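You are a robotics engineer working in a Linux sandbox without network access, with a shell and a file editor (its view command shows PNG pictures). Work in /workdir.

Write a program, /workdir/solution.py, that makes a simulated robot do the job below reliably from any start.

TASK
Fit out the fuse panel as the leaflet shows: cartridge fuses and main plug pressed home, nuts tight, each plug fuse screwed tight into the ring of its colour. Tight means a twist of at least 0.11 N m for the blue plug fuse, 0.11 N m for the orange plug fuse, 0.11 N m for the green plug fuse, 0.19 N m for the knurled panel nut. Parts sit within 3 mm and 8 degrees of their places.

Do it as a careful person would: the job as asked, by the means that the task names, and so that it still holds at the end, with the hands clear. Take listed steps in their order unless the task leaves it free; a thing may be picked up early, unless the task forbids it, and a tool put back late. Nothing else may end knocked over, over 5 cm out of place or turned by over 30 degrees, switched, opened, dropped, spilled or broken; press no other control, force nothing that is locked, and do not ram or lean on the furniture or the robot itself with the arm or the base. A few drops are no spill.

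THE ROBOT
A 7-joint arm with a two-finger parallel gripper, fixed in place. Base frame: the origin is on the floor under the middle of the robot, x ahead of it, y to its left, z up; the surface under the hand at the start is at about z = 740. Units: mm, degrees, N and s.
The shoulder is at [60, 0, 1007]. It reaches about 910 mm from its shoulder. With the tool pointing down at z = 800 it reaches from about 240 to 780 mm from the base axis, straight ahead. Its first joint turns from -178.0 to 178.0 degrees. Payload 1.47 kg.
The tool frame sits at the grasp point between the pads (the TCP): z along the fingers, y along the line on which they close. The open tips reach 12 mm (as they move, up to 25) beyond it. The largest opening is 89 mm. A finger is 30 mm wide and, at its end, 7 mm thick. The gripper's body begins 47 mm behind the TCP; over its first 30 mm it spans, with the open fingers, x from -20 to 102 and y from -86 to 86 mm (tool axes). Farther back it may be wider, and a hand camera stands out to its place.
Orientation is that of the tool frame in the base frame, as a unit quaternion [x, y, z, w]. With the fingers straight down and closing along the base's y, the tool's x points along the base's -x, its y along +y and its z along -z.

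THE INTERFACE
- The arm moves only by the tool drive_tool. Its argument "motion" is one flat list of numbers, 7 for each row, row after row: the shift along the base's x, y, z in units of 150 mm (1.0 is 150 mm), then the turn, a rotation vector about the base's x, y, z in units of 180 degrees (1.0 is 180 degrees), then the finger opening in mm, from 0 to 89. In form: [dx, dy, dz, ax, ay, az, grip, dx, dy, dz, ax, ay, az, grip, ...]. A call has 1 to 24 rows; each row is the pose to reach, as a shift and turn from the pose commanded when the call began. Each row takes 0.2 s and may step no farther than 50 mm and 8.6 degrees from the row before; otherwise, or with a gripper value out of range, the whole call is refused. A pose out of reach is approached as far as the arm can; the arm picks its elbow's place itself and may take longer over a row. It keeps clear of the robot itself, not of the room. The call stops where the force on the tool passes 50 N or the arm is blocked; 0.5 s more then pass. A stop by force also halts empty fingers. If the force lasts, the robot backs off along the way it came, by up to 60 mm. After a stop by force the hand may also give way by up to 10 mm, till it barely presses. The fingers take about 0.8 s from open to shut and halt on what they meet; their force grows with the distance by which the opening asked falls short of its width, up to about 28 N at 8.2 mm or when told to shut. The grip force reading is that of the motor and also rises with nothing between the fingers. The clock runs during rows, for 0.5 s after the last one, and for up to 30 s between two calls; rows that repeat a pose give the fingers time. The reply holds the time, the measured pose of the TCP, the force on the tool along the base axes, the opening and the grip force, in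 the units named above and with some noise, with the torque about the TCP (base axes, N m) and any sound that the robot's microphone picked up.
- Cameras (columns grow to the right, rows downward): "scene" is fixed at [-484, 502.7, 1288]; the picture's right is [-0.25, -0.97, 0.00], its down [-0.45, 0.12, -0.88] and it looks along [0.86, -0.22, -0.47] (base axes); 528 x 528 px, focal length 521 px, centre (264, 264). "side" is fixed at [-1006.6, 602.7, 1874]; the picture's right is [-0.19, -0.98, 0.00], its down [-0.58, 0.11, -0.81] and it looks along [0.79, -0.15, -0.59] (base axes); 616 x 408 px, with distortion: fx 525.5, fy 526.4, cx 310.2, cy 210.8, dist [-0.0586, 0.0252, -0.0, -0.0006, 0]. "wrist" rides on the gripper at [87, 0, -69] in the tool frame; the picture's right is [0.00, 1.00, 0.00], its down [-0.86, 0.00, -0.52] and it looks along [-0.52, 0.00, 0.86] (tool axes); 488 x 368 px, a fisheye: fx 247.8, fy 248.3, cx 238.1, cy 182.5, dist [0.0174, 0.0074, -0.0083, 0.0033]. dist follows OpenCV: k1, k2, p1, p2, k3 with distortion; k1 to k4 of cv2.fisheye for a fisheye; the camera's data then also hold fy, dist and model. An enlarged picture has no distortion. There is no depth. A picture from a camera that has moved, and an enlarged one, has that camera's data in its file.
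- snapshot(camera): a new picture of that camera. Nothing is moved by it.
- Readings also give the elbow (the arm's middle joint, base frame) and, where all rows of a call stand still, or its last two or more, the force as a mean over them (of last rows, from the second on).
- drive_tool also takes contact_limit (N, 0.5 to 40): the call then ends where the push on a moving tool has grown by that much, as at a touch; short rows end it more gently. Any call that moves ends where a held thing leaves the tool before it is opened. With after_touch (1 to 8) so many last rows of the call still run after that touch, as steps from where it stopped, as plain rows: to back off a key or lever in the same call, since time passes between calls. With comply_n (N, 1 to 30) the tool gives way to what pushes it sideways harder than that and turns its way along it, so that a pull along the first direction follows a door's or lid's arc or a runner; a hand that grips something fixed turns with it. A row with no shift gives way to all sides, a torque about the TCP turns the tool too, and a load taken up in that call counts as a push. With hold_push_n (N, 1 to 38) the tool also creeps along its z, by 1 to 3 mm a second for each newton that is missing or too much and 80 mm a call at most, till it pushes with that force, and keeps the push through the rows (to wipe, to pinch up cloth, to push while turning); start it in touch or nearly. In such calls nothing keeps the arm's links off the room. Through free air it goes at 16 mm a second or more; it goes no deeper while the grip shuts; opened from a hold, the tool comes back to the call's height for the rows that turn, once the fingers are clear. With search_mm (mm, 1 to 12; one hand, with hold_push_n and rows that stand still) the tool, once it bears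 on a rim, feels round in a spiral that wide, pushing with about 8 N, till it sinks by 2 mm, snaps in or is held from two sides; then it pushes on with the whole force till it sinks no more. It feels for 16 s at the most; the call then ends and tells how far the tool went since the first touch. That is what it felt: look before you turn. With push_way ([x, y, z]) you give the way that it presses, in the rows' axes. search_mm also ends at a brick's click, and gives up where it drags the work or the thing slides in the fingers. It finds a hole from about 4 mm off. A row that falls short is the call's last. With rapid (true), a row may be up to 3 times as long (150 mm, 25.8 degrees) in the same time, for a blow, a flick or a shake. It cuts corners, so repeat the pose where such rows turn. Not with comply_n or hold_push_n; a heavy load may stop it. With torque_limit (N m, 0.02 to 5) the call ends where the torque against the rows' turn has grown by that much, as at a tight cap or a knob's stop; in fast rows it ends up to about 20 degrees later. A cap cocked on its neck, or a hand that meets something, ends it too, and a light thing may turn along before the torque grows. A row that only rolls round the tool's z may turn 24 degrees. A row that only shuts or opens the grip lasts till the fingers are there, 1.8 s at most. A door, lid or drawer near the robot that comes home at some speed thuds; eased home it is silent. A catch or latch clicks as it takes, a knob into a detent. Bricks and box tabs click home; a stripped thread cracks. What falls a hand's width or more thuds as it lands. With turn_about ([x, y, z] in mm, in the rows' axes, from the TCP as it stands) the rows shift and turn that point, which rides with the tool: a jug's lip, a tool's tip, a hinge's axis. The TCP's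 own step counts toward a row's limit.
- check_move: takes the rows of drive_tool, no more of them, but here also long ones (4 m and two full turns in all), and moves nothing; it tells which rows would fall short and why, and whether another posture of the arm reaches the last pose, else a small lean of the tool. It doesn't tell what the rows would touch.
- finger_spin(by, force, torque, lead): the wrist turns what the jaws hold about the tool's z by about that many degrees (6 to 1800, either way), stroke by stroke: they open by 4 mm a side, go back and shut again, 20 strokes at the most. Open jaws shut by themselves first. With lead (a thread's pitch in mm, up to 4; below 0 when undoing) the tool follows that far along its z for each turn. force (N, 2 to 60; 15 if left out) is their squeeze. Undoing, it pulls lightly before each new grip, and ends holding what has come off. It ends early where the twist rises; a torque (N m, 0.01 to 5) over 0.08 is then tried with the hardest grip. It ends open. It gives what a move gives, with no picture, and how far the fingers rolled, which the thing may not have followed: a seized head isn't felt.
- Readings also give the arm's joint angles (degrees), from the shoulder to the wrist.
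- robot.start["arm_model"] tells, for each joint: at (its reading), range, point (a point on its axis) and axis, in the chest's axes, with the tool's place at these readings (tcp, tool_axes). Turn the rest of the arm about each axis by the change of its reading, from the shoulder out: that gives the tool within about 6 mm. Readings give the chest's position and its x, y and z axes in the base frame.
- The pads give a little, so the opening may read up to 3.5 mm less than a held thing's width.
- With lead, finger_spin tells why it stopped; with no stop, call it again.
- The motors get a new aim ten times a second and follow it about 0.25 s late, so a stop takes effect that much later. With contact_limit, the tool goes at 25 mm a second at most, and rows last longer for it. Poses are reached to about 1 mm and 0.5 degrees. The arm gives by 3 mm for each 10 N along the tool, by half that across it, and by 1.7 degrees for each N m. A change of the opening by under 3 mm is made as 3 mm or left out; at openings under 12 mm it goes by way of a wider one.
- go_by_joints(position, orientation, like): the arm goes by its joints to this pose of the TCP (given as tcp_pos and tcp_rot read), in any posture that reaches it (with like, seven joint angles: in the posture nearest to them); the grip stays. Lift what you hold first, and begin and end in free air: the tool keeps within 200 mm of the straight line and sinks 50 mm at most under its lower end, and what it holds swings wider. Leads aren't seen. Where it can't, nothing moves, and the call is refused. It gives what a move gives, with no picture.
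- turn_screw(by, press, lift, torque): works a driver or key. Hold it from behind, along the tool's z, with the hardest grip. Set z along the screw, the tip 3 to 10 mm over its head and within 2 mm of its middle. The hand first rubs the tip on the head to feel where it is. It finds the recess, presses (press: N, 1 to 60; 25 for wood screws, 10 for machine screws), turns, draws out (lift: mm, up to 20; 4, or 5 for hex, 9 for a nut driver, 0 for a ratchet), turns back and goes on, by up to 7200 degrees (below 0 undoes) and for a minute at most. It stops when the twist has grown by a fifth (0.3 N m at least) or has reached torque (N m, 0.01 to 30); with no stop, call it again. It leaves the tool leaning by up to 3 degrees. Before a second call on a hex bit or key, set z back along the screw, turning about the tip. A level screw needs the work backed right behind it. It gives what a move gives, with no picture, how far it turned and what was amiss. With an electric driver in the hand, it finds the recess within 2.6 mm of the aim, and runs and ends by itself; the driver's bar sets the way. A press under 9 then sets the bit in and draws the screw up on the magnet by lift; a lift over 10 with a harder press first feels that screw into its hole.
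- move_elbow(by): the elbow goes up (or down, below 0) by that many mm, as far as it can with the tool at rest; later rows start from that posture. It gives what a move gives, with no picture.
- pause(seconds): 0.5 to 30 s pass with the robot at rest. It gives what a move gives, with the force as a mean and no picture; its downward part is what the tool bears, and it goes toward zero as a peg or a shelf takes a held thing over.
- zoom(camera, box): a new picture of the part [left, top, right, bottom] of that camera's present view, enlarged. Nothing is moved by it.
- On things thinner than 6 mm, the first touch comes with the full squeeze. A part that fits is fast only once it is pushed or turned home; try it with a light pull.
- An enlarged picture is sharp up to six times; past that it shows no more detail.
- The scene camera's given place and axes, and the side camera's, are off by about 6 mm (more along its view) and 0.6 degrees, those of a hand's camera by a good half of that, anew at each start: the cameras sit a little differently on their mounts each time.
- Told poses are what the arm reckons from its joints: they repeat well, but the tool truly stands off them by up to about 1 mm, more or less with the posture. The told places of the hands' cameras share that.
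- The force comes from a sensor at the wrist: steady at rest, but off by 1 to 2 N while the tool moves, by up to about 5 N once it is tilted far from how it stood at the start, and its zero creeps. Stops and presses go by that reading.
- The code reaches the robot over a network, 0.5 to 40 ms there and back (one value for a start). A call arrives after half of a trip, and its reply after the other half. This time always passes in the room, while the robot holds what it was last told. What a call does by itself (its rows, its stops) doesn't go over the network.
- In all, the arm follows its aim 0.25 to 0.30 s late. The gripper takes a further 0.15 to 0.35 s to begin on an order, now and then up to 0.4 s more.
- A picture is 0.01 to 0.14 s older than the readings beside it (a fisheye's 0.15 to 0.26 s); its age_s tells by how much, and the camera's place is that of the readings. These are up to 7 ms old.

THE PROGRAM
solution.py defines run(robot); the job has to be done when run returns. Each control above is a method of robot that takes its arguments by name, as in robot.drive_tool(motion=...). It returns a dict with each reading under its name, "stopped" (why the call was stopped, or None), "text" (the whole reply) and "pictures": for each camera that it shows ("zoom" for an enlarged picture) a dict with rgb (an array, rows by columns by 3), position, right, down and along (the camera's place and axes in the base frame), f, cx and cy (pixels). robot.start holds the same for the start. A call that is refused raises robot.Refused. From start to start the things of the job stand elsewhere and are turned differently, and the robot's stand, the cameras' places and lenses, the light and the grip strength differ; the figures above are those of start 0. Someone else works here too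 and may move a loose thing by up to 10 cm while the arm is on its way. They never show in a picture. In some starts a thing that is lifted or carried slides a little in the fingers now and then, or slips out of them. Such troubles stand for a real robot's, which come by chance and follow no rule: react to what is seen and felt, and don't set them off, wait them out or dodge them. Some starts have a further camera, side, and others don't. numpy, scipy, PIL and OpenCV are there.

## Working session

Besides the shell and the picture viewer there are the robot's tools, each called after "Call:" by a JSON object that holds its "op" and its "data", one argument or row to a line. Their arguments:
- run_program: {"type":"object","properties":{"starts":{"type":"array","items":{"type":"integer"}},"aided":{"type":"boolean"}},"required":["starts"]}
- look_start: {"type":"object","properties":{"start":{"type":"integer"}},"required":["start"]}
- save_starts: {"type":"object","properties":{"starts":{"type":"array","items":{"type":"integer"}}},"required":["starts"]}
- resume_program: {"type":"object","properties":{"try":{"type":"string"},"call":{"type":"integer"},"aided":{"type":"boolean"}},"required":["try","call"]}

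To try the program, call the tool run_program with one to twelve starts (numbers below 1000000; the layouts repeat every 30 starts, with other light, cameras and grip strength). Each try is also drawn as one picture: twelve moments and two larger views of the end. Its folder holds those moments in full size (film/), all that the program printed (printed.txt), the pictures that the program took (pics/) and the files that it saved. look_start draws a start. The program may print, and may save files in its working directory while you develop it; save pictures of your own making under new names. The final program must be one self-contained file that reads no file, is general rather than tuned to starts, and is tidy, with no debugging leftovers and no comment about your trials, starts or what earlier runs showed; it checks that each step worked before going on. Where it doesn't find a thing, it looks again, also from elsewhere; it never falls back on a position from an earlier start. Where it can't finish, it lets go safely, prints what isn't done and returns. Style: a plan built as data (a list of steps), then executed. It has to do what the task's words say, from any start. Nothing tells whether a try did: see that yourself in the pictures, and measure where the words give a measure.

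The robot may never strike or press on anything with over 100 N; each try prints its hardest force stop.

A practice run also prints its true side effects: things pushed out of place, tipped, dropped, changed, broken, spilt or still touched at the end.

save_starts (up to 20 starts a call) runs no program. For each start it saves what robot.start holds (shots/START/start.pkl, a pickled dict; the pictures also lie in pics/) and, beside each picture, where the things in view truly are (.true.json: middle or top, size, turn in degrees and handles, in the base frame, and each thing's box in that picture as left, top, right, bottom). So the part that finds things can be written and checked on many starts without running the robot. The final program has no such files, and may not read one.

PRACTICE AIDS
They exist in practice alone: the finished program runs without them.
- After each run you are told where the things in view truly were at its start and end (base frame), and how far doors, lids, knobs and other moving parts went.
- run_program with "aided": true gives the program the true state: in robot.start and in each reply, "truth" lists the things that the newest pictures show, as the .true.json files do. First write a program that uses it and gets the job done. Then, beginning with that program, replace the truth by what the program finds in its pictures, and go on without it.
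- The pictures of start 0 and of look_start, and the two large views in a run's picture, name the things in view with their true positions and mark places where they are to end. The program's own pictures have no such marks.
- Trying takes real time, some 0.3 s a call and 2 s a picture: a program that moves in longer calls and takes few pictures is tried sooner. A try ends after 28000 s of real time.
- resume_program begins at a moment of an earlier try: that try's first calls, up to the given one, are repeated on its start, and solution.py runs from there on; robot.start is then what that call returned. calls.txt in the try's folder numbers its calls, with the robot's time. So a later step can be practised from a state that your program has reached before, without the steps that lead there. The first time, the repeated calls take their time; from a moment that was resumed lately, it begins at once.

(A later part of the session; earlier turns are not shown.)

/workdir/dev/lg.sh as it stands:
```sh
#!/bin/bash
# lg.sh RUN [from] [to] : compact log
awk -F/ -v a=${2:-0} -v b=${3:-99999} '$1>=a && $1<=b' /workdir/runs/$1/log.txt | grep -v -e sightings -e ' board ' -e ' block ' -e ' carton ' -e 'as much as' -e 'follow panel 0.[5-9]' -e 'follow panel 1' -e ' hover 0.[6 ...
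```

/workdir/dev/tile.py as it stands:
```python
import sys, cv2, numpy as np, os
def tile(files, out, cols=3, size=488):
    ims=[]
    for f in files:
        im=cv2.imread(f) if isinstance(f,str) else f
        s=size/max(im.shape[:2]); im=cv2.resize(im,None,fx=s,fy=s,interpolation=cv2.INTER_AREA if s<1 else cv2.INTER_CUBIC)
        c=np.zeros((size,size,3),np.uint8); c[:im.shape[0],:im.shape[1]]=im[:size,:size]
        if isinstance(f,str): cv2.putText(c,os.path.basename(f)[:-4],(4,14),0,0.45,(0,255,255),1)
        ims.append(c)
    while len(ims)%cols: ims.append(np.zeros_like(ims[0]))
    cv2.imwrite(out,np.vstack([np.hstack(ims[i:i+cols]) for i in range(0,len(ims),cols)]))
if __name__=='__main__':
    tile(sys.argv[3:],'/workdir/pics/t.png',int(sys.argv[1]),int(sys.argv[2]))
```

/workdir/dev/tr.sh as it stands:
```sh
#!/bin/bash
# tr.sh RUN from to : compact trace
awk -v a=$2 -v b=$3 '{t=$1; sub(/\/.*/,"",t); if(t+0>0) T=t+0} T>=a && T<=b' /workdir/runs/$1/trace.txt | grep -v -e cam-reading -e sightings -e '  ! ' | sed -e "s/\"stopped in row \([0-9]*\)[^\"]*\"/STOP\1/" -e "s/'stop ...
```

Call:
{"op": "run_program", "data": {
  "starts": [76,77,78,79,30,31,32,33,34,35]
}}

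```text
start 76: the program ran to its end; ended at 1053 s after 660 calls; force stops 0; side effects: none; picture: runs/028_start76/film.png
truly, at the start (base frame, mm): panel cover middle [418.0, 224.0, 751.0], turned -43.0 degrees; cartridge fuse middle [271.0, 425.0, 761.0], turned -44.0 degrees; cartridge fuse middle [304.0, 460.0, 761.0], turned -44.0 degrees; knurled panel nut middle [259.0, 488.0, 755.0], turned -60.0 degrees; knurled panel nut middle [205.0, 430.0, 755.0], turned -10.0 degrees; blue plug fuse middle [617.0, 3.0, 758.0], turned 40.0 degrees; orange plug fuse middle [681.0, 205.0, 759.0], turned 52.0 degrees; green plug fuse middle [739.0, 100.0, 759.0], turned 126.0 degrees; blue plug fuse middle [745.0, 300.0, 758.0], turned -28.0 degrees; main plug middle [248.0, 574.0, 762.0], turned -152.0 degrees; drilled fuse block middle [658.0, 120.0, 751.0], turned -45.0 degrees; fuse panel middle [534.0, 350.0, 763.0], turned -45.0 degrees
truly, at the end (base frame, mm): panel cover middle [534.0, 349.0, 785.0], turned -45.0 degrees; cartridge fuse middle [447.0, 399.0, 763.0], turned 135.0 degrees; cartridge fuse middle [484.0, 436.0, 763.0], turned -45.0 degrees; knurled panel nut middle [630.0, 252.0, 784.0], turned 91.0 degrees; knurled panel nut middle [437.0, 446.0, 784.0], turned 141.0 degrees; blue plug fuse middle [581.0, 347.0, 775.0], turned 27.0 degrees; orange plug fuse middle [620.0, 308.0, 775.0], turned 9.0 degrees; green plug fuse middle [535.0, 302.0, 775.0], turned -17.0 degrees; blue plug fuse middle [574.0, 263.0, 775.0], turned -68.0 degrees; main plug middle [502.0, 381.0, 785.0], turned 135.0 degrees; fuse panel middle [533.0, 349.0, 763.0], turned -45.0 degrees; fuse parts board middle [291.0, 446.0, 752.0],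 turned -44.0 degrees; drilled fuse block middle [657.0, 120.0, 751.0], turned -45.0 degrees; fuse panel leaflet middle [618.0, 591.0, 873.0], turned -35.0 degrees
truly, parts that move: green mailer right inner wall turns from 90 (shut) to 0 (open) degrees: -0 at the start, -0 to -0 on the way, -0 at the end; green mailer right wall top turns from 90 (shut) to 0 (open) degrees: -0 at the start, -0 to -0 on the way, -0 at the end; green mailer right outer wall turns from 90 (shut) to 0 (open) degrees: -0 at the start, -0 to -0 on the way, -0 at the end; green mailer right back ear turns from 90 (shut) to 0 (open) degrees: 0 at the start, 0 to 0 on the way, 0 at the end; green mailer right front ear turns from 90 (shut) to 0 (open) degrees: -0 at the start, -0 to -0 on the way, -0 at the end
done: cartridge fuse 1
done: cartridge fuse 2
cover: the cover has moved
done: cover
done: nut 1
done: nut 2
done: plug fuse 1
done: plug fuse 2
done: plug fuse 3
done: plug fuse 4
done: main plug

start 77: the program ran to its end; ended at 994 s after 625 calls; force stops 0; side effects: none; picture: runs/028_start77/film.png
truly, at the start (base frame, mm): panel cover middle [430.0, 226.0, 751.0], turned -40.0 degrees; cartridge fuse middle [284.0, 453.0, 761.0], turned -45.0 degrees; cartridge fuse middle [317.0, 487.0, 761.0], turned -45.0 degrees; knurled panel nut middle [149.0, 466.0, 747.0], turned 55.0 degrees; knurled panel nut middle [187.0, 513.0, 747.0], turned -157.0 degrees; blue plug fuse middle [726.0, 35.0, 758.0], turned 134.0 degrees; orange plug fuse middle [608.0, -54.0, 758.0], turned -55.0 degrees; green plug fuse middle [852.0, 193.0, 758.0], turned 73.0 degrees; blue plug fuse middle [581.0, 37.0, 758.0], turned 112.0 degrees; main plug middle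 [242.0, 324.0, 762.0], turned 101.0 degrees; drilled fuse block middle [658.0, 120.0, 751.0], turned -45.0 degrees; fuse panel middle [534.0, 350.0, 763.0], turned -45.0 degrees
truly, at the end (base frame, mm): panel cover middle [534.0, 350.0, 785.0], turned -45.0 degrees; cartridge fuse middle [447.0, 400.0, 763.0], turned -45.0 degrees; cartridge fuse middle [483.0, 436.0, 763.0], turned -45.0 degrees; knurled panel nut middle [437.0, 446.0, 784.0], turned -158.0 degrees; knurled panel nut middle [630.0, 252.0, 784.0], turned 160.0 degrees; blue plug fuse middle [581.0, 347.0, 775.0], turned -13.0 degrees; orange plug fuse middle [620.0, 308.0, 775.0], turned 170.0 degrees; green plug fuse middle [536.0, 302.0, 775.0], turned 7.0 degrees; blue plug fuse middle [575.0, 263.0, 775.0], turned 117.0 degrees; main plug middle [502.0, 381.0, 785.0], turned 135.0 degrees; fuse panel middle [534.0, 349.0, 763.0], turned -45.0 degrees; fuse parts board middle [304.0, 474.0, 752.0], turned -45.0 degrees; drilled fuse block middle [658.0, 120.0, 751.0], turned -45.0 degrees; fuse panel leaflet middle [743.0, 465.0, 873.0], turned -60.0 degrees
truly, parts that move: green mailer right inner wall turns from 90 (shut) to 0 (open) degrees: -0 at the start, -0 to -0 on the way, -0 at the end; green mailer right wall top turns from 90 (shut) to 0 (open) degrees: -0 at the start, -0 to -0 on the way, -0 at the end; green mailer right outer wall turns from 90 (shut) to 0 (open) degrees: -0 at the start, -0 to -0 on the way, -0 at the end; green mailer right front ear turns from 90 (shut) to 0 (open) degrees: -0 at the start, -0 to -0 on the way, -0 at the end; green mailer right back ear turns from 90 (shut) to 0 (open) degrees: 0 at the start, 0 to 0 on the way, 0 at the end
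done: cartridge fuse 1
done: cartridge fuse 2
done: cover
done: nut 1
done: nut 2
done: plug fuse 1
done: plug fuse 2
done: plug fuse 3
done: plug fuse 4
done: main plug

start 78: the program ran to its end; ended at 1205 s after 709 calls; force stops 0; side effects: none; picture: runs/028_start78/film.png
truly, at the start (base frame, mm): panel cover middle [412.0, 377.0, 751.0], turned -40.0 degrees; cartridge fuse middle [284.0, 595.0, 761.0], turned -45.0 degrees; cartridge fuse middle [317.0, 629.0, 761.0], turned -45.0 degrees; knurled panel nut middle [265.0, 716.0, 747.0], turned -29.0 degrees; knurled panel nut middle [147.0, 671.0, 747.0], turned 139.0 degrees; blue plug fuse middle [573.0, 116.0, 758.0], turned 41.0 degrees; orange plug fuse middle [612.0, 159.0, 758.0], turned 168.0 degrees; green plug fuse middle [661.0, 107.0, 758.0], turned -140.0 degrees; blue plug fuse middle [566.0, 206.0, 758.0], turned -100.0 degrees; main plug middle [184.0, 624.0, 762.0], turned 179.0 degrees
truly, at the end (base frame, mm): panel cover middle [534.0, 492.0, 785.0], turned -45.0 degrees; cartridge fuse middle [484.0, 579.0, 763.0], turned -45.0 degrees; cartridge fuse middle [447.0, 542.0, 763.0], turned 135.0 degrees; knurled panel nut middle [630.0, 394.0, 784.0], turned -156.0 degrees; knurled panel nut middle [437.0, 589.0, 784.0], turned -131.0 degrees; blue plug fuse middle [581.0, 489.0, 775.0], turned -47.0 degrees; orange plug fuse middle [620.0, 450.0, 775.0], turned 82.0 degrees; green plug fuse middle [536.0, 444.0, 775.0], turned 46.0 degrees; blue plug fuse middle [575.0, 405.0, 775.0], turned -100.0 degrees; main plug middle [502.0, 524.0, 785.0], turned -45.0 degrees; fuse panel middle [534.0, 491.0, 763.0], turned -45.0 degrees; fuse parts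 board middle [305.0, 616.0, 752.0], turned -45.0 degrees; drilled fuse block middle [658.0, 262.0, 751.0], turned -45.0 degrees; fuse panel leaflet middle [657.0, 677.0, 873.0], turned -53.0 degrees
truly, parts that move: green mailer right inner wall turns from 90 (shut) to 0 (open) degrees: -0 at the start, -0 to -0 on the way, -0 at the end; green mailer right wall top turns from 90 (shut) to 0 (open) degrees: -0 at the start, -0 to -0 on the way, -0 at the end; green mailer right outer wall turns from 90 (shut) to 0 (open) degrees: -0 at the start, -0 to -0 on the way, -0 at the end; green mailer right front ear turns from 90 (shut) to 0 (open) degrees: -0 at the start, -0 to -0 on the way, -0 at the end; green mailer right back ear turns from 90 (shut) to 0 (open) degrees: 0 at the start, 0 to 0 on the way, 0 at the end
done: cartridge fuse 1
done: cartridge fuse 2
done: cover
done: nut 1
done: nut 2
done: plug fuse 1
done: plug fuse 2
done: plug fuse 3
done: plug fuse 4
main plug: the main plug is not where it was seen
main plug: the arm did not get there (out of reach)
done: main plug

start 79: the program ran to its end; ended at 988 s after 596 calls; force stops 0; side effects: none; picture: runs/028_start79/film.png
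truly, at the start (base frame, mm): panel cover middle [364.0, 372.0, 751.0], turned -43.0 degrees; cartridge fuse middle [228.0, 596.0, 761.0], turned -44.0 degrees; cartridge fuse middle [261.0, 630.0, 761.0], turned -44.0 degrees; knurled panel nut middle [134.0, 486.0, 747.0], turned 55.0 degrees; knurled panel nut middle [162.0, 704.0, 747.0], turned -59.0 degrees; blue plug fuse middle [670.0, 403.0, 758.0], turned -130.0 degrees; orange plug fuse middle [532.0, 117.0, 758.0], turned 126.0 degrees; green plug fuse middle [677.0, 272.0, 758.0], turned -24.0 degrees; blue plug fuse middle [490.0, 170.0, 758.0], turned -61.0 degrees; main plug middle [106.0, 666.0, 762.0], turned 119.0 degrees; fuse parts board middle [248.0, 617.0, 752.0], turned -44.0 degrees
truly, at the end (base frame, mm): panel cover middle [463.0, 491.0, 785.0], turned -45.0 degrees; cartridge fuse middle [412.0, 578.0, 763.0], turned -45.0 degrees; cartridge fuse middle [375.0, 541.0, 763.0], turned 135.0 degrees; knurled panel nut middle [366.0, 588.0, 784.0], turned 161.0 degrees; knurled panel nut middle [559.0, 394.0, 784.0], turned 55.0 degrees; blue plug fuse middle [503.0, 404.0, 775.0], turned -161.0 degrees; orange plug fuse middle [549.0, 449.0, 775.0], turned 124.0 degrees; green plug fuse middle [464.0, 443.0, 775.0], turned -51.0 degrees; blue plug fuse middle [510.0, 488.0, 775.0], turned -50.0 degrees; main plug middle [431.0, 523.0, 785.0], turned 135.0 degrees; fuse panel middle [462.0, 491.0, 763.0], turned -45.0 degrees; fuse parts board middle [248.0, 617.0, 752.0], turned -44.0 degrees; drilled fuse block middle [576.0, 258.0, 751.0], turned -45.0 degrees; fuse panel leaflet middle [519.0, 736.0, 873.0], turned -36.0 degrees
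truly, parts that move: green mailer right inner wall turns from 90 (shut) to 0 (open) degrees: -0 at the start, -0 to -0 on the way, -0 at the end; green mailer right wall top turns from 90 (shut) to 0 (open) degrees: -0 at the start, -0 to -0 on the way, -0 at the end; green mailer right outer wall turns from 90 (shut) to 0 (open) degrees: -0 at the start, -0 to -0 on the way, -0 at the end; green mailer right front ear turns from 90 (shut) to 0 (open) degrees: -0 at the start, -0 to -0 on the way, -0 at the end
done: cartridge fuse 1
done: cartridge fuse 2
done: cover
done: nut 1
done: nut 2
done: plug fuse 1
done: plug fuse 2
done: plug fuse 3
done: plug fuse 4
done: main plug

start 30: the program ran to its end; ended at 1024 s after 636 calls; force stops 0; side effects: none; picture: runs/028_start30/film.png
truly, at the start (base frame, mm): panel cover middle [344.0, 288.0, 751.0], turned -46.0 degrees; cartridge fuse middle [204.0, 498.0, 761.0], turned -45.0 degrees; cartridge fuse middle [237.0, 532.0, 761.0], turned -45.0 degrees; knurled panel nut middle [243.0, 460.0, 755.0], turned -2.0 degrees; knurled panel nut middle [165.0, 462.0, 755.0], turned -64.0 degrees; blue plug fuse middle [483.0, 122.0, 758.0], turned -39.0 degrees; orange plug fuse middle [562.0, 28.0, 758.0], turned -65.0 degrees; green plug fuse middle [742.0, 245.0, 758.0], turned 136.0 degrees; blue plug fuse middle [640.0, 68.0, 758.0], turned 43.0 degrees; main plug middle [97.0, 549.0, 762.0], turned 165.0 degrees; fuse panel middle [463.0, 421.0, 763.0], turned -45.0 degrees; drilled fuse block middle [587.0, 191.0, 751.0], turned -45.0 degrees; fuse panel leaflet middle [549.0, 642.0, 873.0], turned -34.0 degrees; fuse parts board middle [224.0, 519.0, 752.0], turned -45.0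 degrees
truly, at the end (base frame, mm): panel cover middle [463.0, 422.0, 785.0], turned -45.0 degrees; cartridge fuse middle [376.0, 471.0, 763.0], turned 135.0 degrees; cartridge fuse middle [413.0, 508.0, 763.0], turned -45.0 degrees; knurled panel nut middle [560.0, 324.0, 784.0], turned 158.0 degrees; knurled panel nut middle [366.0, 518.0, 784.0], turned 63.0 degrees; blue plug fuse middle [504.0, 334.0, 775.0], turned -52.0 degrees; orange plug fuse middle [549.0, 379.0, 775.0], turned 161.0 degrees; green plug fuse middle [465.0, 373.0, 775.0], turned 103.0 degrees; blue plug fuse middle [511.0, 418.0, 775.0], turned -57.0 degrees; main plug middle [432.0, 453.0, 785.0], turned 135.0 degrees; fuse panel middle [463.0, 421.0, 763.0], turned -45.0 degrees; fuse parts board middle [224.0, 519.0, 752.0], turned -45.0 degrees; drilled fuse block middle [587.0, 191.0, 751.0], turned -45.0 degrees; fuse panel leaflet middle [549.0, 642.0, 873.0], turned -34.0 degrees
truly, parts that move: green mailer right inner wall turns from 90 (shut) to 0 (open) degrees: -0 at the start, -0 to -0 on the way, -0 at the end; green mailer right wall top turns from 90 (shut) to 0 (open) degrees: -0 at the start, -0 to -0 on the way, -0 at the end; green mailer right outer wall turns from 90 (shut) to 0 (open) degrees: -0 at the start, -0 to -0 on the way, -0 at the end; green mailer right front ear turns from 90 (shut) to 0 (open) degrees: -0 at the start, -0 to -0 on the way, -0 at the end
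done: cartridge fuse 1
done: cartridge fuse 2
done: cover
done: nut 1
done: nut 2
done: plug fuse 1
done: plug fuse 2
done: plug fuse 3
done: plug fuse 4
done: main plug

start 31: the program ran to its end; ended at 1025 s after 642 calls; force stops 0; side effects: none; picture: runs/028_start31/film.png
truly, at the start (base frame, mm): panel cover middle [493.0, 34.0, 751.0], turned -87.0 degrees; cartridge fuse middle [562.0, 278.0, 761.0], turned -93.0 degrees; cartridge fuse middle [610.0, 275.0, 761.0], turned -93.0 degrees; knurled panel nut middle [836.0, 224.0, 747.0], turned 72.0 degrees; knurled panel nut middle [558.0, 399.0, 747.0], turned -55.0 degrees; blue plug fuse middle [577.0, -332.0, 758.0], turned 58.0 degrees; orange plug fuse middle [661.0, -344.0, 758.0], turned 3.0 degrees; green plug fuse middle [738.0, -200.0, 758.0], turned 107.0 degrees; blue plug fuse middle [480.0, -262.0, 758.0], turned -34.0 degrees; main plug middle [765.0, 329.0, 762.0], turned 35.0 degrees; drilled fuse block middle [600.0, -230.0, 751.0], turned -90.0 degrees
truly, at the end (base frame, mm): panel cover middle [675.0, 21.0, 785.0], turned -90.0 degrees; cartridge fuse middle [701.0, 118.0, 763.0], turned -90.0 degrees; cartridge fuse middle [649.0, 118.0, 763.0], turned 90.0 degrees; knurled panel nut middle [675.0, 157.0, 784.0], turned 132.0 degrees; knurled panel nut middle [675.0, -117.0, 784.0], turned -48.0 degrees; blue plug fuse middle [707.0, -15.0, 775.0], turned -44.0 degrees; orange plug fuse middle [707.0, -70.0, 775.0], turned -140.0 degrees; green plug fuse middle [643.0, -15.0, 775.0], turned -146.0 degrees; blue plug fuse middle [643.0, -70.0, 775.0], turned -34.0 degrees; main plug middle [675.0, 65.0, 785.0], turned 90.0 degrees; fuse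 panel middle [675.0, 20.0, 763.0], turned -90.0 degrees; fuse parts board middle [592.0, 276.0, 752.0], turned -93.0 degrees; drilled fuse block middle [600.0, -230.0, 751.0], turned -90.0 degrees
truly, parts that move: green mailer right inner wall turns from 90 (shut) to 0 (open) degrees: -0 at the start, -0 to -0 on the way, -0 at the end; green mailer right wall top turns from 90 (shut) to 0 (open) degrees: -0 at the start, -0 to -0 on the way, -0 at the end; green mailer right outer wall turns from 90 (shut) to 0 (open) degrees: -0 at the start, -0 to -0 on the way, -0 at the end; green mailer right back ear turns from 90 (shut) to 0 (open) degrees: 0 at the start, 0 to 0 on the way, 0 at the end; green mailer right lid wing turns from 90 (shut) to 0 (open) degrees: 0 at the start, 0 to 0 on the way, 0 at the end
done: cartridge fuse 1
done: cartridge fuse 2
done: cover
done: nut 1
done: nut 2
done: plug fuse 1
done: plug fuse 2
plug fuse 3: the green plug fuse has moved
done: plug fuse 3
done: plug fuse 4
done: main plug

start 32: the program ran to its end; ended at 389 s after 241 calls; force stops 0; side effects: none; picture: runs/028_start32/film.png
truly, at the start (base frame, mm): panel cover middle [378.0, 267.0, 751.0], turned -38.0 degrees; cartridge fuse middle [248.0, 489.0, 761.0], turned -45.0 degrees; cartridge fuse middle [282.0, 523.0, 761.0], turned -45.0 degrees; knurled panel nut middle [189.0, 362.0, 747.0], turned 38.0 degrees; knurled panel nut middle [169.0, 566.0, 747.0], turned -173.0 degrees; blue plug fuse middle [701.0, 87.0, 758.0], turned -140.0 degrees; orange plug fuse middle [751.0, 128.0, 758.0], turned -14.0 degrees; green plug fuse middle [567.0, 78.0, 758.0], turned -114.0 degrees; blue plug fuse middle [712.0, 227.0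, 758.0], turned -20.0 degrees; main plug middle [485.0, 610.0, 762.0], turned -119.0 degrees; fuse panel middle [499.0, 385.0, 763.0], turned -45.0 degrees; fuse parts board middle [269.0, 509.0, 752.0], turned -45.0 degrees
truly, at the end (base frame, mm): panel cover middle [378.0, 267.0, 751.0], turned -38.0 degrees; cartridge fuse middle [406.0, 422.0, 758.0], turned 86.0 degrees; cartridge fuse middle [448.0, 472.0, 763.0], turned -45.0 degrees; knurled panel nut middle [189.0, 362.0, 747.0], turned 38.0 degrees; knurled panel nut middle [169.0, 566.0, 747.0], turned -173.0 degrees; blue plug fuse middle [701.0, 87.0, 758.0], turned -140.0 degrees; orange plug fuse middle [751.0, 128.0, 758.0], turned -14.0 degrees; green plug fuse middle [567.0, 78.0, 758.0], turned -114.0 degrees; blue plug fuse middle [712.0, 227.0, 758.0], turned -20.0 degrees; main plug middle [485.0, 610.0, 762.0], turned -119.0 degrees; fuse panel middle [499.0, 385.0, 763.0], turned -45.0 degrees; fuse parts board middle [270.0, 510.0, 752.0], turned -45.0 degrees; drilled fuse block middle [622.0, 156.0, 751.0], turned -45.0 degrees; fuse panel leaflet middle [741.0, 478.0, 873.0], turned -57.0 degrees
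truly, parts that move: green mailer right inner wall turns from 90 (shut) to 0 (open) degrees: -0 at the start, -0 to -0 on the way, -0 at the end; green mailer right wall top turns from 90 (shut) to 0 (open) degrees: -0 at the start, -0 to -0 on the way, -0 at the end; green mailer right outer wall turns from 90 (shut) to 0 (open) degrees: -0 at the start, -0 to -0 on the way, -0 at the end; green mailer right front ear turns from 90 (shut) to 0 (open) degrees: -0 at the start, -0 to -0 on the way, -0 at the end; green mailer right back ear turns from 90 (shut) to 0 (open) degrees: 0 at the start, 0 to 0 on the way, 0 at the end; green mailer right lid wing turns from 90 (shut) to 0 (open) degrees: 0 at the start, 0 to 0 on the way, 0 at the end
done: cartridge fuse 1
cartridge fuse 2: the arm did not get there (stopped in row 6: the held thing left the tool; the commanded pose is now the measured one)
cartridge fuse 2: the cartridge fuse cannot be gripped where it lies
cartridge fuse 2: the cartridge fuse cannot be gripped where it lies
cartridge fuse 2: the cartridge fuse cannot be gripped where it lies
cartridge fuse 2: the cartridge fuse cannot be gripped where it lies
cartridge fuse 2: the cartridge fuse cannot be gripped where it lies
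cartridge fuse 2: the cartridge fuse cannot be gripped where it lies
not done: cartridge fuse 2, cover, nut 1, nut 2, plug fuse 1, plug fuse 2, plug fuse 3, plug fuse 4, main plug

start 33: the program ran to its end; ended at 979 s after 601 calls; force stops 0; side effects: none; picture: runs/028_start33/film.png
truly, at the start (base frame, mm): panel cover middle [379.0, 184.0, 751.0], turned -45.0 degrees; cartridge fuse middle [242.0, 435.0, 761.0], turned -45.0 degrees; cartridge fuse middle [276.0, 469.0, 761.0], turned -45.0 degrees; knurled panel nut middle [339.0, 618.0, 747.0], turned 3.0 degrees; knurled panel nut middle [193.0, 285.0, 747.0], turned -112.0 degrees; blue plug fuse middle [663.0, -14.0, 758.0], turned 12.0 degrees; orange plug fuse middle [748.0, 137.0, 758.0], turned 97.0 degrees; green plug fuse middle [594.0, -37.0, 758.0], turned 38.0 degrees; blue plug fuse middle [700.0, 181.0, 758.0], turned -36.0 degrees; main plug middle [240.0, 543.0, 762.0], turned 164.0 degrees; fuse parts board middle [263.0, 456.0, 752.0], turned -45.0 degrees; fuse panel middle [499.0, 315.0, 763.0], turned -45.0 degrees; fuse panel leaflet middle [670.0, 483.0, 873.0], turned -46.0 degrees
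truly, at the end (base frame, mm): panel cover middle [498.0, 315.0, 785.0], turned -45.0 degrees; cartridge fuse middle [411.0, 364.0, 763.0], turned 135.0 degrees; cartridge fuse middle [449.0, 401.0, 763.0], turned -45.0 degrees; knurled panel nut middle [595.0, 217.0, 784.0], turned 127.0 degrees; knurled panel nut middle [401.0, 411.0, 784.0], turned 77.0 degrees; blue plug fuse middle [545.0, 312.0, 775.0], turned -122.0 degrees; orange plug fuse middle [584.0, 273.0, 775.0], turned 87.0 degrees; green plug fuse middle [500.0, 267.0, 775.0], turned -101.0 degrees; blue plug fuse middle [539.0, 228.0, 775.0], turned 163.0 degrees; main plug middle [467.0, 346.0, 785.0], turned 135.0 degrees; fuse panel middle [498.0, 314.0, 763.0], turned -45.0 degrees; fuse parts board middle [263.0, 456.0, 752.0], turned -45.0 degrees; drilled fuse block middle [622.0, 85.0, 751.0], turned -45.0 degrees; fuse panel leaflet middle [670.0, 483.0, 873.0], turned -46.0 degrees
truly, parts that move: green mailer right inner wall turns from 90 (shut) to 0 (open) degrees: -0 at the start, -0 to -0 on the way, -0 at the end; green mailer right wall top turns from 90 (shut) to 0 (open) degrees: -0 at the start, -0 to -0 on the way, -0 at the end; green mailer right outer wall turns from 90 (shut) to 0 (open) degrees: -0 at the start, -0 to -0 on the way, -0 at the end; green mailer right front ear turns from 90 (shut) to 0 (open) degrees: -0 at the start, -0 to -0 on the way, -0 at the end; green mailer right lid wing turns from 90 (shut) to 0 (open) degrees: 0 at the start, 0 to 0 on the way, 0 at the end; green mailer right back ear turns from 90 (shut) to 0 (open) degrees: 0 at the start, 0 to 0 on the way, 0 at the end
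done: cartridge fuse 1
done: cartridge fuse 2
done: cover
done: nut 1
done: nut 2
done: plug fuse 1
done: plug fuse 2
done: plug fuse 3
done: plug fuse 4
done: main plug

start 34: the program ran to its end; ended at 1035 s after 648 calls; force stops 0; side effects: none; picture: runs/028_start34/film.png
truly, at the start (base frame, mm): panel cover middle [368.0, 256.0, 751.0], turned -45.0 degrees; cartridge fuse middle [242.0, 467.0, 761.0], turned -41.0 degrees; cartridge fuse middle [273.0, 503.0, 761.0], turned -41.0 degrees; knurled panel nut middle [70.0, 532.0, 747.0], turned -42.0 degrees; knurled panel nut middle [198.0, 621.0, 747.0], turned -99.0 degrees; blue plug fuse middle [499.0, 90.0, 758.0], turned -87.0 degrees; orange plug fuse middle [727.0, 106.0, 758.0], turned 19.0 degrees; green plug fuse middle [562.0, 43.0, 758.0], turned -175.0 degrees; blue plug fuse middle [752.0, 213.0, 758.0], turned 71.0 degrees; main plug middle [332.0, 671.0, 762.0], turned -139.0 degrees; drilled fuse block middle [622.0, 156.0, 751.0], turned -45.0 degrees
truly, at the end (base frame, mm): panel cover middle [499.0, 386.0, 785.0], turned -45.0 degrees; cartridge fuse middle [448.0, 473.0, 763.0], turned 135.0 degrees; cartridge fuse middle [412.0, 436.0, 763.0], turned 135.0 degrees; knurled panel nut middle [402.0, 482.0, 784.0], turned 67.0 degrees; knurled panel nut middle [595.0, 288.0, 784.0], turned -80.0 degrees; blue plug fuse middle [546.0, 383.0, 775.0], turned -75.0 degrees; orange plug fuse middle [585.0, 344.0, 775.0], turned -135.0 degrees; green plug fuse middle [500.0, 338.0, 775.0], turned -151.0 degrees; blue plug fuse middle [539.0, 299.0, 775.0], turned 45.0 degrees; main plug middle [467.0, 417.0, 785.0], turned -45.0 degrees; fuse panel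 middle [498.0, 385.0, 763.0], turned -45.0 degrees; fuse parts board middle [261.0, 489.0, 752.0], turned -41.0 degrees; drilled fuse block middle [622.0, 156.0, 751.0], turned -45.0 degrees; fuse panel leaflet middle [641.0, 563.0, 873.0], turned -59.0 degrees
truly, parts that move: green mailer right inner wall turns from 90 (shut) to 0 (open) degrees: -0 at the start, -0 to -0 on the way, -0 at the end; green mailer right wall top turns from 90 (shut) to 0 (open) degrees: -0 at the start, -0 to -0 on the way, -0 at the end; green mailer right outer wall turns from 90 (shut) to 0 (open) degrees: -0 at the start, -0 to -0 on the way, -0 at the end; green mailer right front ear turns from 90 (shut) to 0 (open) degrees: -0 at the start, -0 to -0 on the way, -0 at the end; green mailer right back ear turns from 90 (shut) to 0 (open) degrees: 0 at the start, 0 to 0 on the way, 0 at the end; green mailer right lid wing turns from 90 (shut) to 0 (open) degrees: 0 at the start, 0 to 0 on the way, 0 at the end
cartridge fuse 1: the arm did not get there (stopped in row 4: the held thing left the tool; the commanded pose is now the measured one)
done: cartridge fuse 1
done: cartridge fuse 2
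done: cover
done: nut 1
done: nut 2
done: plug fuse 1
done: plug fuse 2
done: plug fuse 3
done: plug fuse 4
done: main plug

start 35: the program ran to its end; ended at 988 s after 607 calls; force stops 0; side effects: none; picture: runs/028_start35/film.png
truly, at the start (base frame, mm): panel cover middle [342.0, 372.0, 751.0], turned -40.0 degrees; cartridge fuse middle [234.0, 614.0, 761.0], turned -42.0 degrees; cartridge fuse middle [266.0, 650.0, 761.0], turned -42.0 degrees; knurled panel nut middle [141.0, 679.0, 747.0], turned -81.0 degrees; knurled panel nut middle [60.0, 688.0, 747.0], turned -129.0 degrees; blue plug fuse middle [666.0, 365.0, 758.0], turned -21.0 degrees; orange plug fuse middle [562.0, 83.0, 758.0], turned -42.0 degrees; green plug fuse middle [725.0, 326.0, 758.0], turned 178.0 degrees; blue plug fuse middle [526.0, 151.0, 758.0], turned -50.0 degrees; main plug middle [207.0, 526.0, 770.0], turned -56.0 degrees; fuse parts board middle [253.0, 636.0, 752.0], turned -42.0 degrees; green mailer right inner wall middle [3.0, 786.0, 741.0], turned to -0.0 degrees (shut 90.0, open 0.0); green mailer right front ear middle [-115.0, 787.0, 741.0], turned to -0.0 degrees (shut 90.0, open 0.0)
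truly, at the end (base frame, mm): panel cover middle [463.0, 492.0, 785.0], turned -45.0 degrees; cartridge fuse middle [376.0, 542.0, 763.0], turned 135.0 degrees; cartridge fuse middle [413.0, 578.0, 763.0], turned -45.0 degrees; knurled panel nut middle [560.0, 395.0, 784.0], turned 61.0 degrees; knurled panel nut middle [367.0, 588.0, 784.0], turned 34.0 degrees; blue plug fuse middle [511.0, 489.0, 775.0], turned -30.0 degrees; orange plug fuse middle [550.0, 450.0, 775.0], turned 172.0 degrees; green plug fuse middle [466.0, 444.0, 775.0], turned 136.0 degrees; blue plug fuse middle [504.0, 405.0, 775.0], turned -45.0 degrees; main plug middle [432.0, 523.0, 785.0], turned 135.0 degrees; fuse panel middle [463.0, 491.0, 763.0], turned -45.0 degrees; fuse parts board middle [255.0, 637.0, 752.0], turned -42.0 degrees; drilled fuse block middle [587.0, 262.0, 751.0], turned -45.0 degrees; fuse panel leaflet middle [686.0, 596.0, 873.0], turned -39.0 degrees
truly, parts that move: green mailer right inner wall turns from 90 (shut) to 0 (open) degrees: -0 at the start, -0 to -0 on the way, -0 at the end; green mailer right front ear turns from 90 (shut) to 0 (open) degrees: -0 at the start, -0 to -0 on the way, -0 at the end; green mailer right wall top turns from 90 (shut) to 0 (open) degrees: -0 at the start, -0 to -0 on the way, -0 at the end; green mailer right outer wall turns from 90 (shut) to 0 (open) degrees: -0 at the start, -0 to -0 on the way, -0 at the end; green mailer right back ear turns from 90 (shut) to 0 (open) degrees: 0 at the start, 0 to 0 on the way, 0 at the end
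done: cartridge fuse 1
done: cartridge fuse 2
done: cover
done: nut 1
done: nut 2
done: plug fuse 1
done: plug fuse 2
done: plug fuse 3
done: plug fuse 4
done: main plug
```

```bash
cd /workdir; bash dev/lg.sh 028_start32 95 260 190 | head -50; ls runs/028_start32 | grep "^d" | tr '\n' ' '; sed -n 1,160p src/b_shapes.py
```

```text
103 ! ['heard: snap']
106 pressed 15 height -0.38 snaps 1
115 inspect 0.77 at [-96.3 25.8 22.9] tilt 90.1
115 sits 0.46 -0.01 0.31
115 ===== cartridge fuse 2 0
118 examine cartridge fuse 0.91 at [-249.2 -104.1 20.3] tilt 90.2
121 examine cartridge fuse 0.84 at [-249.7 -103.8 21.7] tilt 89.8
121 grip cost -2.68 onward -4.73 width 13.70 gap 16 pitch 90.00 posture [449.32 113.94 0.2 0.18]
142 ! ['STOP
142 >> cartridge fuse 2: the arm did not get there (STOP
142 ===== cartridge fuse 2 1
162 unwind [7.1, -13.4, 35.7, 127.9, 8.9, 63.3, 15.0]
166 cover 0.47 0.85 [-1.18 -168.8 0.09 -0.31 -0.16 7.31]
182 inspect 0.00 at [-95.7 -32.8 25.] tilt 91.9
184 examine cartridge fuse 0.90 at [-90.6 -39.5 19.5] tilt 80.8
188 examine cartridge fuse 0.89 at [-91.3 -39.5 18.3] tilt 99.9
188 grip cost inf onward inf width 13.70 gap 16 pitch 10.00 posture [437.74 -10.74 99.77 46.07]
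188 >> cartridge fuse 2: the cartridge fuse cannot be gripped where it lies
188 ===== cartridge fuse 2 2
206 cover 0.50 0.85 [-2.24 -168.85 0.43 -0.03 -0.14 7.14]
222 inspect 0.00 at [-86.2 -23.8 25.5] tilt 89.5
224 examine cartridge fuse 0.90 at [-92.7 -39.9 19.6] tilt 79.8
228 examine cartridge fuse 0.89 at [-92. -39.8 18.2] tilt 80.5
228 grip cost inf onward inf width 13.70 gap 16 pitch 10.00 posture [746.05 -168.51 80.63 42.52]
228 >> cartridge fuse 2: the cartridge fuse cannot be gripped where it lies
228 ===== cartridge fuse 2 3
244 cover 0.50 0.84 [-2.37 -168.51 0.48 -0.11 -0.07 7.41]
260 inspect 0.00 at [-85.8 -23.7 25.1] tilt 88.7
d001_49_panel.jpg d003_65_fuse.jpg d004_69_fuse.jpg d005_75_fuse.jpg d006_86_fuse.jpg d007_86_panel.jpg d009_115_panel.jpg d010_115_fuse.jpg d011_118_fuse.jpg d012_121_fuse.jpg d013_127_fuse.jpg d014_166_panel.jpg d016_182_panel.jpg d017_182_fuse.jpg d018_184_fuse.jpg d019_188_fuse.jpg d020_206_panel.jpg d022_222_panel.jpg d023_222_fuse.jpg d024_224_fuse.jpg d025_228_fuse.jpg d026_244_panel.jpg d028_260_panel.jpg d029_260_fuse.jpg d030_262_fuse.jpg d031_266_fuse.jpg d032_284_panel.jpg d034_298_panel.jpg d035_298_fuse.jpg d036_301_fuse.jpg d037_305_fuse.jpg d038_322_panel.jpg d040_338_panel.jpg d041_338_fuse.jpg d042_340_fuse.jpg d043_344_fuse.jpg d044_361_panel.jpg d046_376_panel.jpg d047_376_fuse.jpg d048_379_fuse.jpg d049_383_fuse.jpg 

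# ---------------------------------------------------------------- shapes
# A shape is a list of convex pieces (look, corner points), painted in this order.

def lathe(*profile, at=(0, 0), sides=32):
    """A body of revolution through these (radius, height) pairs."""
    turn = np.arange(sides) * 2 * np.pi / sides
    return np.vstack([np.c_[at[0] + r * np.cos(turn), at[1] + r * np.sin(turn), np.full(sides, z)]
                      for r, z in profile])


def slab(xs, ys, zs, corner=0.0):
    """A box between these bounds, its upright edges rounded by `corner`."""
    if not corner:
        return np.array(list(itertools.product(xs, ys, zs)), float)
    centres = itertools.product((xs[0] + corner, xs[1] - corner), (ys[0] + corner, ys[1] - corner))
    return np.vstack([lathe(*[(corner, z) for z in zs], at=c, sides=12) for c in centres])


def scatter(solid, spacing):
    """Points all over a convex solid, about this far apart."""
    corners = solid[np.unique(np.round(solid / spacing * 1.5), axis=0, return_index=True)[1]]
    shares = np.linspace(0, 1, int(np.ptp(solid, axis=0).max() / spacing * 1.5) + 2)[:, None, None, None]
    points = np.vstack([corners, (corners + shares * (corners[:, None] - corners)).reshape(-1, 3)])
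    kept = np.unique(np.round(points / spacing), axis=0, return_index=True)[1]
    return np.vstack([corners, points[kept[kept >= len(corners)]]])


def moved(shape, pose, plain=False):
    return [(None if plain else look, carry(pose, points)) for look, points in shape]


def standing_on(look, shape, margin):
    """The shape with a rim of its surroundings."""
    points = np.vstack([points for _, points in shape])
    low, high = points.min(0) - margin, points.max(0) + margin
    return [(look, slab((low[0], high[0]), (low[1], high[1]), (0,)))] + shape


SOCKETS = [(35, 32), (90, 32), (35, -32), (90, -32)]
STUDS = [(-137, 0), (137, 0)]
CLIPS = [(-96.6, 26.1), (-96.6, -26.1)]
MAIN_SOCKET = (-45, 0)
CLEARING = -62  # where a cartridge that lies along a side wall has room for a finger at either end
RIM, SOCKET_TOP, COVER_TOP, STUD_TOP = 34.0, 36.0, 37.0, 45.5

PANEL_CASE = [
    ('grey', slab((-151.7, 151.7), (-65.8, 65.8), (0, RIM), 6)),
    ('dark', slab((-149.5, 149.5), (-63.2, 63.2), (RIM - 0.3,), 3)),
    ('light', slab((11, 114.2), (-57.9, 57.9), (4, 15))),
    *[('copper', carry(shift(x, y) @ spin(z=turn), np.vstack([slab((14, 29), (-10.1, 10.1), (10, 15)),
                                                              slab((17, 29), (-10.1, 10.1), (25.5,))])))
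      for x, y in CLIPS for turn in (0, 180)],
    *[(None, lathe((18.7, 15), (18.7, SOCKET_TOP), at=at)) for at in SOCKETS],
    (None, lathe((22, 10), (22, SOCKET_TOP), at=MAIN_SOCKET)),
]
PANEL_TOPS = [
    *[piece for at in SOCKETS for piece in (('light', lathe((18.9, SOCKET_TOP), at=at)),
                                            ('dark', lathe((13.4, SOCKET_TOP - 1), at=at)))],
    (None, lathe((22, SOCKET_TOP), at=MAIN_SOCKET)),
    *[('dark', lathe((3.1, SOCKET_TOP + 0.6), at=(MAIN_SOCKET[0], y))) for y in (-11, 11)],
    *[(None, lathe((radius, RIM - 1), (radius, top), at=at))
      for at in STUDS for radius, top in ((6, RIM), (3.2, STUD_TOP))],
]
PANEL = PANEL_CASE + PANEL_TOPS
PANEL_SOLIDS = [
    slab((-152, 152), (-66, 66), (0, 7)),
    slab((-130, -63), (-41, 41), (0, 10)),
    *[slab((-152, 152), (63 * side, 71 * side), (0, RIM)) for side in (-1, 1)],
    *[slab((149 * side, 157 * side), (-66, 66), (0, RIM)) for side in (-1, 1)],
    *[points for _, points in PANEL[2:]],
]

COVER_PLATE = [
    ('grey', slab((-152.1, 152.1), (-66.1, 66.1), (0, 3), 6)),
    ('light', slab((-130.3, -73.3), (20, 56.2), (3,))),
    *[piece for at in SOCKETS for piece in (('ring', lathe((25.9, 3), at=at)), (None, lathe((21.5, 3), at=at)))],
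    (None, lathe((23.5, 3), at=MAIN_SOCKET)),
]
HANDLE_X = -3.5
COVER_HANDLE = [('black', slab((HANDLE_X - 4.8, HANDLE_X + 4.8), (-21.5, 21.5), (3, 22.5)))]
COVER = COVER_PLATE + COVER_HANDLE

CARTRIDGE = [
    ('brass', lathe((6.6, -25.3), (7, -24.7), (7, -13.3))),
    ('red', lathe((6.6, -13.3), (6.6, 13.3))),
    ('brass', lathe((7, 13.3), (7, 24.7), (6.6, 25.3))),
]
NUT = [
    ('dark', lathe((3.3, -7.3))),
    ('steel', lathe((7.5, -7.3), (7.5, -2.3))),
    ('steel', lathe((12.2, -2.3), (12.2, 6), (11.9, 7.3))),
    ('polish', lathe((12.05, 6.5))),
    ('dark', lathe((3.35, 6.4))),
]
MAIN_PLUG = [
    *[('copper', lathe((2, -22), (3, -21), (3, -7), at=(x, 0), sides=12)) for x in (-11, 11)],
    ('black', lathe((21.25, -7), (21.25, 0.8), (19.75, 2.3))),
    ('ruddy', np.vstack([slab((-18.8, 18.8), (-5.9, 5.9), (3.3, 20.5), 2),
                         slab((-17.3, 17.3), (-4.4, 4.4), (22.2,), 1)])),
]


def plug_fuse(colour):
    return [('brass', lathe((4.5, -18), (9.8, -15), (12.9, -12), (12.9, 3.8))),
            (colour, lathe((16.3, 3.8), (16.3, 16.5), (15.1, 18))),
            ('label', lathe((9.6, 18.3)))]


BOARD = [
    ('pine', slab((-58, 58), (-125, 125), (0, 8))),
    (None, slab((-31, 31), (61, 121), (0, 24))),
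    *[('dark', lathe((3.5, 24), at=(0, y))) for y in (80, 102)],
    *[(None, slab(xs, (y - 10, y + 10), (0, 14))) for y in (18.5, -29) for xs in ((-24, -15), (15, 24))],
]
BOARD_SIGN = [(None, slab((-50, 50), (-70, 60), (0,))),
              *[piece for y in (18.5, -29) for piece in moved(CARTRIDGE, shift(0, y, 21) @ spin(y=90))]]
BLOCK = [
    ('pine', slab((-58, 58), (-62, 62), (0, 22))),
    *[('dark', lathe((13.5, 22), at=at)) for at in itertools.product((-30, 30), (-32, 32))],
]
CARTON = [('navy', slab((-42.5, 42.5), (-20, 20), (0, 19))), ('light', slab((-37, 37), (-14, 14), (19,)))]
LEAFLET = [('label', np.vstack([slab((-210, 210), (0,), (0,)), slab((-210, 210), (134,), (265,))]))]
LEAFLET_FOOT = [('grey', slab((-207, 207), (0, 16), (0,))), ('wood', slab((-230, 230), (-18, -2), (0,)))]
LEAFLET_BODY = np.vstack([LEAFLET[0][1], slab((-210, 210), (193,), (0,))])
LEAFLET_SOLIDS = [slab((-212, 212), (y - 2, 195), (2 * y + 10,)) for y in range(0, 135, 5)]


def tip_reach(opening):
    """How far the fingertips stand beyond the TCP."""
    return np.sqrt(55 ** 2 - (opening / 2 - 9.03) ** 2) - 30.04


def finger_solids(opening):
    inner, tip = opening / 2, tip_reach(opening)
    knee_y, knee_z = 55 + 0.35 * opening, -45 - 0.28 * opening
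    end = slab((-15, 15), (inner, inner + 7), (tip, tip - 8))
    blade = slab((-15, 15), (inner, inner + 13.5), (tip - 8, tip - 38))
    link = np.vstack([slab((-13, 13), (inner + 2, inner + 18), (tip - 40,)),
                      slab((-13, 13), (knee_y,), (knee_z - 8, knee_z + 8)),
                      slab((-13, 13), (15,), (-70,))])
    return [solid * (1, side, 1) for solid in (end, blade, link) for side in (-1, 1)]


PALM = np.vstack([slab((-23, 23), (-51, 51), (-47,)), slab((-27, 27), (-51, 51), (-75,))])
HAND_SOLIDS = [
    np.vstack([slab((-23, 23), (-51, 51), (-47,)), slab((-37, 37), (-51, 51), (-152,))]),
    slab((-57, -34), (-18, 18), (-122, -83)),
    slab((30, 110), (-14, 14), (-102, -64)),
    slab((-50, 50), (-52, 52), (-300, -170)),
]


@cache
def hand_cloud(opening):
    """Points on the two pads, and on the rest of the hand."""
    fingers = finger_solids(opening)
    return (np.vstack([scatter(solid, 6) for solid in fingers[:4]]),
            np.vstack([scatter(solid, 22) for solid in fingers[4:] + HAND_SOLIDS]))
```

```bash
cd /workdir; R=runs/028_start32; python3 dev/tile.py 1 1200 $R/d019* ; bash dev/tr.sh 028_start32 134 146 220; bash dev/tr.sh 028_start34 60 100 220 | grep -B4 -A2 "STOP" | head -20
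```

```text
 135.5 3 {c: 9} p [249.2 489.3 820.3] lag [-0.18 -0.04 -0.35] F [0.1 0.0 0.1] Mz 0.0 w 13.5 q [69 22 0 114 0 44 114] 
 140.6 22 p [392.2 442.3 819.8] lag [-0.04 -0.37 -0.67] F [0.4 -0.3 0.2] Mz 0.0 w 13.5 q [32 28 23 108 -15 47 -50] 
 141.9 6 p [411.4 435.6 819.9] lag [0.28 -0.12 -0.88] F [0.5 -0.1 0.2] Mz -0.01 w 0.0 q [29 29 25 106 -17 48 -73] [ 'stopped in row 6: the held thing left the tool; the commanded pose is now the measured one']
142/247 >> cartridge fuse 2: the arm did not get there (stopped in row 6: the held thing left the tool; the commanded pose is now the measured one)
142/247 ===== cartridge fuse 2 1
 142.9 2 p [411.4 435.5 819.8] lag [0. 0.1 0.1] F [0.7 -0.1 0.3] Mz -0.01 w 0.0 q [29 29 25 106 -17 48 -72] 
 144.1 1 p [411.4 435.5 819.8] lag [0. 0.1 0.1] F [0.7 -0.2 0.4] Mz -0.01 w 8.1 q [29 29 25 106 -17 48 -72] 
```

View /workdir/runs/028_start32/d019_188_fuse.jpg

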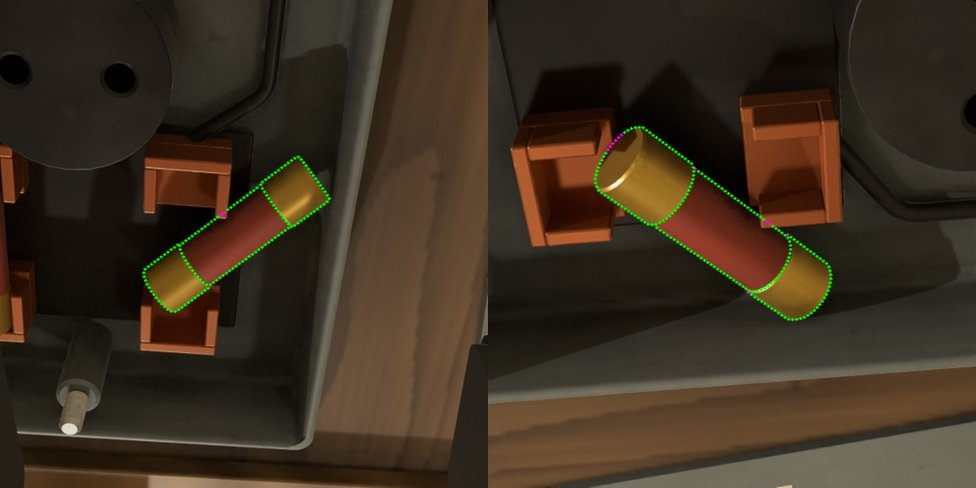

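```bash
cd /workdir; sed -n 1,162p src/f_bench.py | sed -n 1,75p; cat dev/data.py | head -30; cat dev/g4.py | head -50
```

```text
# ---------------------------------------------------------------- what is known of the bench

LEVEL = (4, 4, 0.01, 0.01, 0.01, 4)  # the spread of something that lies flat


@dataclass(eq=False)
class Sighting:
    kind: Kind
    point: np.ndarray
    contrast: float


def find_cover_roughly(views):
    """Where the cover lies, from pictures taken anywhere, and how sure that is."""
    charts = [Chart([view], shift(380, 150, BENCH + 3), (520, 650), 5) for view in views]
    return best_match(charts, standing_on('wood', COVER_PLATE, 18), range(0, 360, 7))


class Bench:
    """The panel, the things around it and where loose parts were seen."""

    def __init__(self, panel):
        self.panel = panel
        self.cover = None  # its pose, while it lies neither in the hand nor on its seat
        self.fitted = {}  # by step: (kind, pose in the panel's frame)
        self.things = {}  # by name: (shape, pose)
        self.tall, self.screens, self.sightings, self.barren = [], [], [], []
        self.lost = []  # where a part has left the hand during the present step
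        self.spots = []  # (pose, how much of the bench's own wood shows round it)

    def chart(self, views, height, step=4):
        return Chart(views, self.panel @ shift(-50, -40, height), (540, 270), step)

    def panel_shape(self):
        lids = [pose for kind, pose in self.fitted.values() if kind is PANEL_COVER]
        shape = PANEL
        if lids:
            shape = PANEL_CASE[:1] + moved(COVER_PLATE, lids[0]) + PANEL_TOPS + moved(COVER_HANDLE, lids[0], True)
        return shape + [piece for kind, pose in self.fitted.values()
                        if kind is not PANEL_COVER and (pose[2, 3] > RIM or not lids)
                        for piece in moved(kind.shape, pose, plain=True)]

    def search_panel(self, views, headings):
        shape = standing_on('wood', [piece for piece in self.panel_shape() if piece[0] != 'dark'], 18)
        score, pose = best_match([self.chart(views, 30)], shape, headings)
        log('search panel', score, pose[:3, 3])  #DEV
        if score < 0.2:
            raise Trouble('the panel is not to be seen')
        self.panel = pose @ shift(z=-30)

    def follow_panel(self, views, shape=None):
        """The panel's pose as these views show it, or None. Keeps its place on the bench up to date."""
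        shape = shape or self.panel_shape()
        pose, fit = refine(shape, self.panel, views, (3, 3, 1.5, 0.25, 0.25, 1),
                           (5, 3.5, 2, 1.2, 0.8, 0.6), axes=self.panel)
        log('follow panel', fit, six(inverse(self.panel) @ pose))  #DEV
        draw('panel', views, shape, pose)  #DEV
        if fit < 0.4:
            return None
        self.panel = shift(*pose[:2, 3], self.panel[2, 3]) @ spin(z=bearing(pose[:3, 0]))
        return pose

    def map_room(self, views):
        """Finds the wall and the leaflet, the two tall things near the work."""
        chart = Chart(views, self.panel @ shift(340, -50), (160, 180), 2)
        rise = cv2.Sobel(cv2.GaussianBlur(chart.look('pale'), (0, 0), 1.5), -1, 1, 0)
        rise *= cv2.erode(chart.seen, np.ones((9, 9)))
        foot = carry(inverse(self.panel), chart.points[np.arange(len(rise)), rise.argmax(axis=1)])
        slope, distance = siegelslopes(foot[:, 0], foot[:, 1])
        wall = self.panel @ shift(distance) @ spin(z=-np.degrees(np.arctan(slope)))
        _, leaflet = best_match([Chart(views, self.panel @ shift(0, 140), (400, 130), 3)],
                                LEAFLET_FOOT, np.arange(-24, 25, 2))
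        leaflet, _ = refine(LEAFLET, leaflet, views, (10, 10, 0.01, 0.01, 0.01, 2), (12, 8, 4, 2))
import pickle,glob,numpy as np
from scipy.spatial.transform import Rotation as Rot
fs=sorted(glob.glob('/workdir/runs/009*/data.pkl')+glob.glob('/workdir/runs/010*/data.pkl'),key=lambda f:int(f.split('start')[1].split('/')[0]))
DS={int(f.split('start')[1].split('/')[0]):f for f in fs}
def load(k): return pickle.load(open(DS[k],'rb'))
def th(D,name): return [t for t in D['truth'] if t['name']==name]
import cv2, sys, time
sys.path.insert(0,'/workdir/dev')
import sol as S
from tile import tile
np.set_printoptions(precision=2,suppress=True,linewidth=200)
def toolof(r): return S.frame(r['tcp_pos'],Rot.from_quat(r['tcp_rot']).as_matrix())
def mk(r,p,eye):
    T=toolof(r); return S.View(p,eye,[S.carry(T,s) for s in S.finger_solids(r['width'])+[S.PALM]])
def truepose(t,z=None):
    c=np.array(t['centre'],float)
    if z is not None: c[2]=z
    return S.shift(*c)@S.spin(z=t.get('yaw',0))
def overlay(view,shape,pose,z=2,stacked=False,reach=1.,im=None,crop=None):
    if im is None: im=cv2.resize(view.picture['rgb'][:,:,::-1],None,fx=z,fy=z,interpolation=cv2.INTER_CUBIC)
    im=np.ascontiguousarray(im)
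    m=S.edge_marks(view,S.ordered(shape,pose,view,stacked),pose,reach)
    P=view.project(S.carry(pose,m[:,:3]))
    for u,w in zip((P+.5)*z-.5,m[:,7]): cv2.circle(im,(int(u[0]*16),int(u[1]*16)),14,(0,255,0) if w>.2 else (255,0,255),-1,cv2.LINE_AA,4)
    cs,_=cv2.findContours(cv2.resize((1-view.seen()).astype(np.uint8),None,fx=z,fy=z,interpolation=cv2.INTER_NEAREST),cv2.RETR_LIST,cv2.CHAIN_APPROX_NONE); cv2.drawContours(im,cs,-1,(255,255,0),1)
    return im
import json
def loadpic(f):
    p=json.load(open(f.replace('.png','.json'))); p['rgb']=cv2.imread(f)[:,:,::-1].copy(); return p
def loadkeep(f):
import sys; sys.path.insert(0,'/workdir/dev')
from g3 import *
ims=[]
C=dict(O=np.array([344,288,740.]),R=Rz(-46))
for names,box,zs,kw in [(('clip',),(-130,-100,10,40),np.arange(15,32,.25),{}),(('clip',),(-92,-62,-40,-10),np.arange(15,32,.25),{}),(('clip',),(-72,-22,-25,25),np.arange(25,42,.25),{}),(('clip',),(-130,-100,-40,-10),np.arange(15,32,.25),{}),
    (('rings',),(5,65,2,62),np.arange(0,6,.25),C),(('rings',),(60,120,-62,-2),np.arange(0,6,.25),C),(('rings',),(120,160,-20,20),np.arange(0,6,.25),C),(('label',),(-160,-120,-20,20),np.arange(0,6,.25),C),
    (('label',),(-76,-16,-30,30),np.arange(0,6,.25),C),(('handle',),(-28,24,-26,26),np.arange(18,26,.25),C),(('rings',),(125,160,40,75),np.arange(0,6,.25),C),(('label',),(-160,-125,-75,-40),np.arange(0,6,.25),C)]:
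    s=400/(box[1]-box[0]); z,im=sweep(names,box,zs,s=s,**kw); ims.append(grid((255*(im/255)**.7).astype(np.uint8),box,s,z))
tile(ims,'/workdir/pics/t.png',4,400)
```

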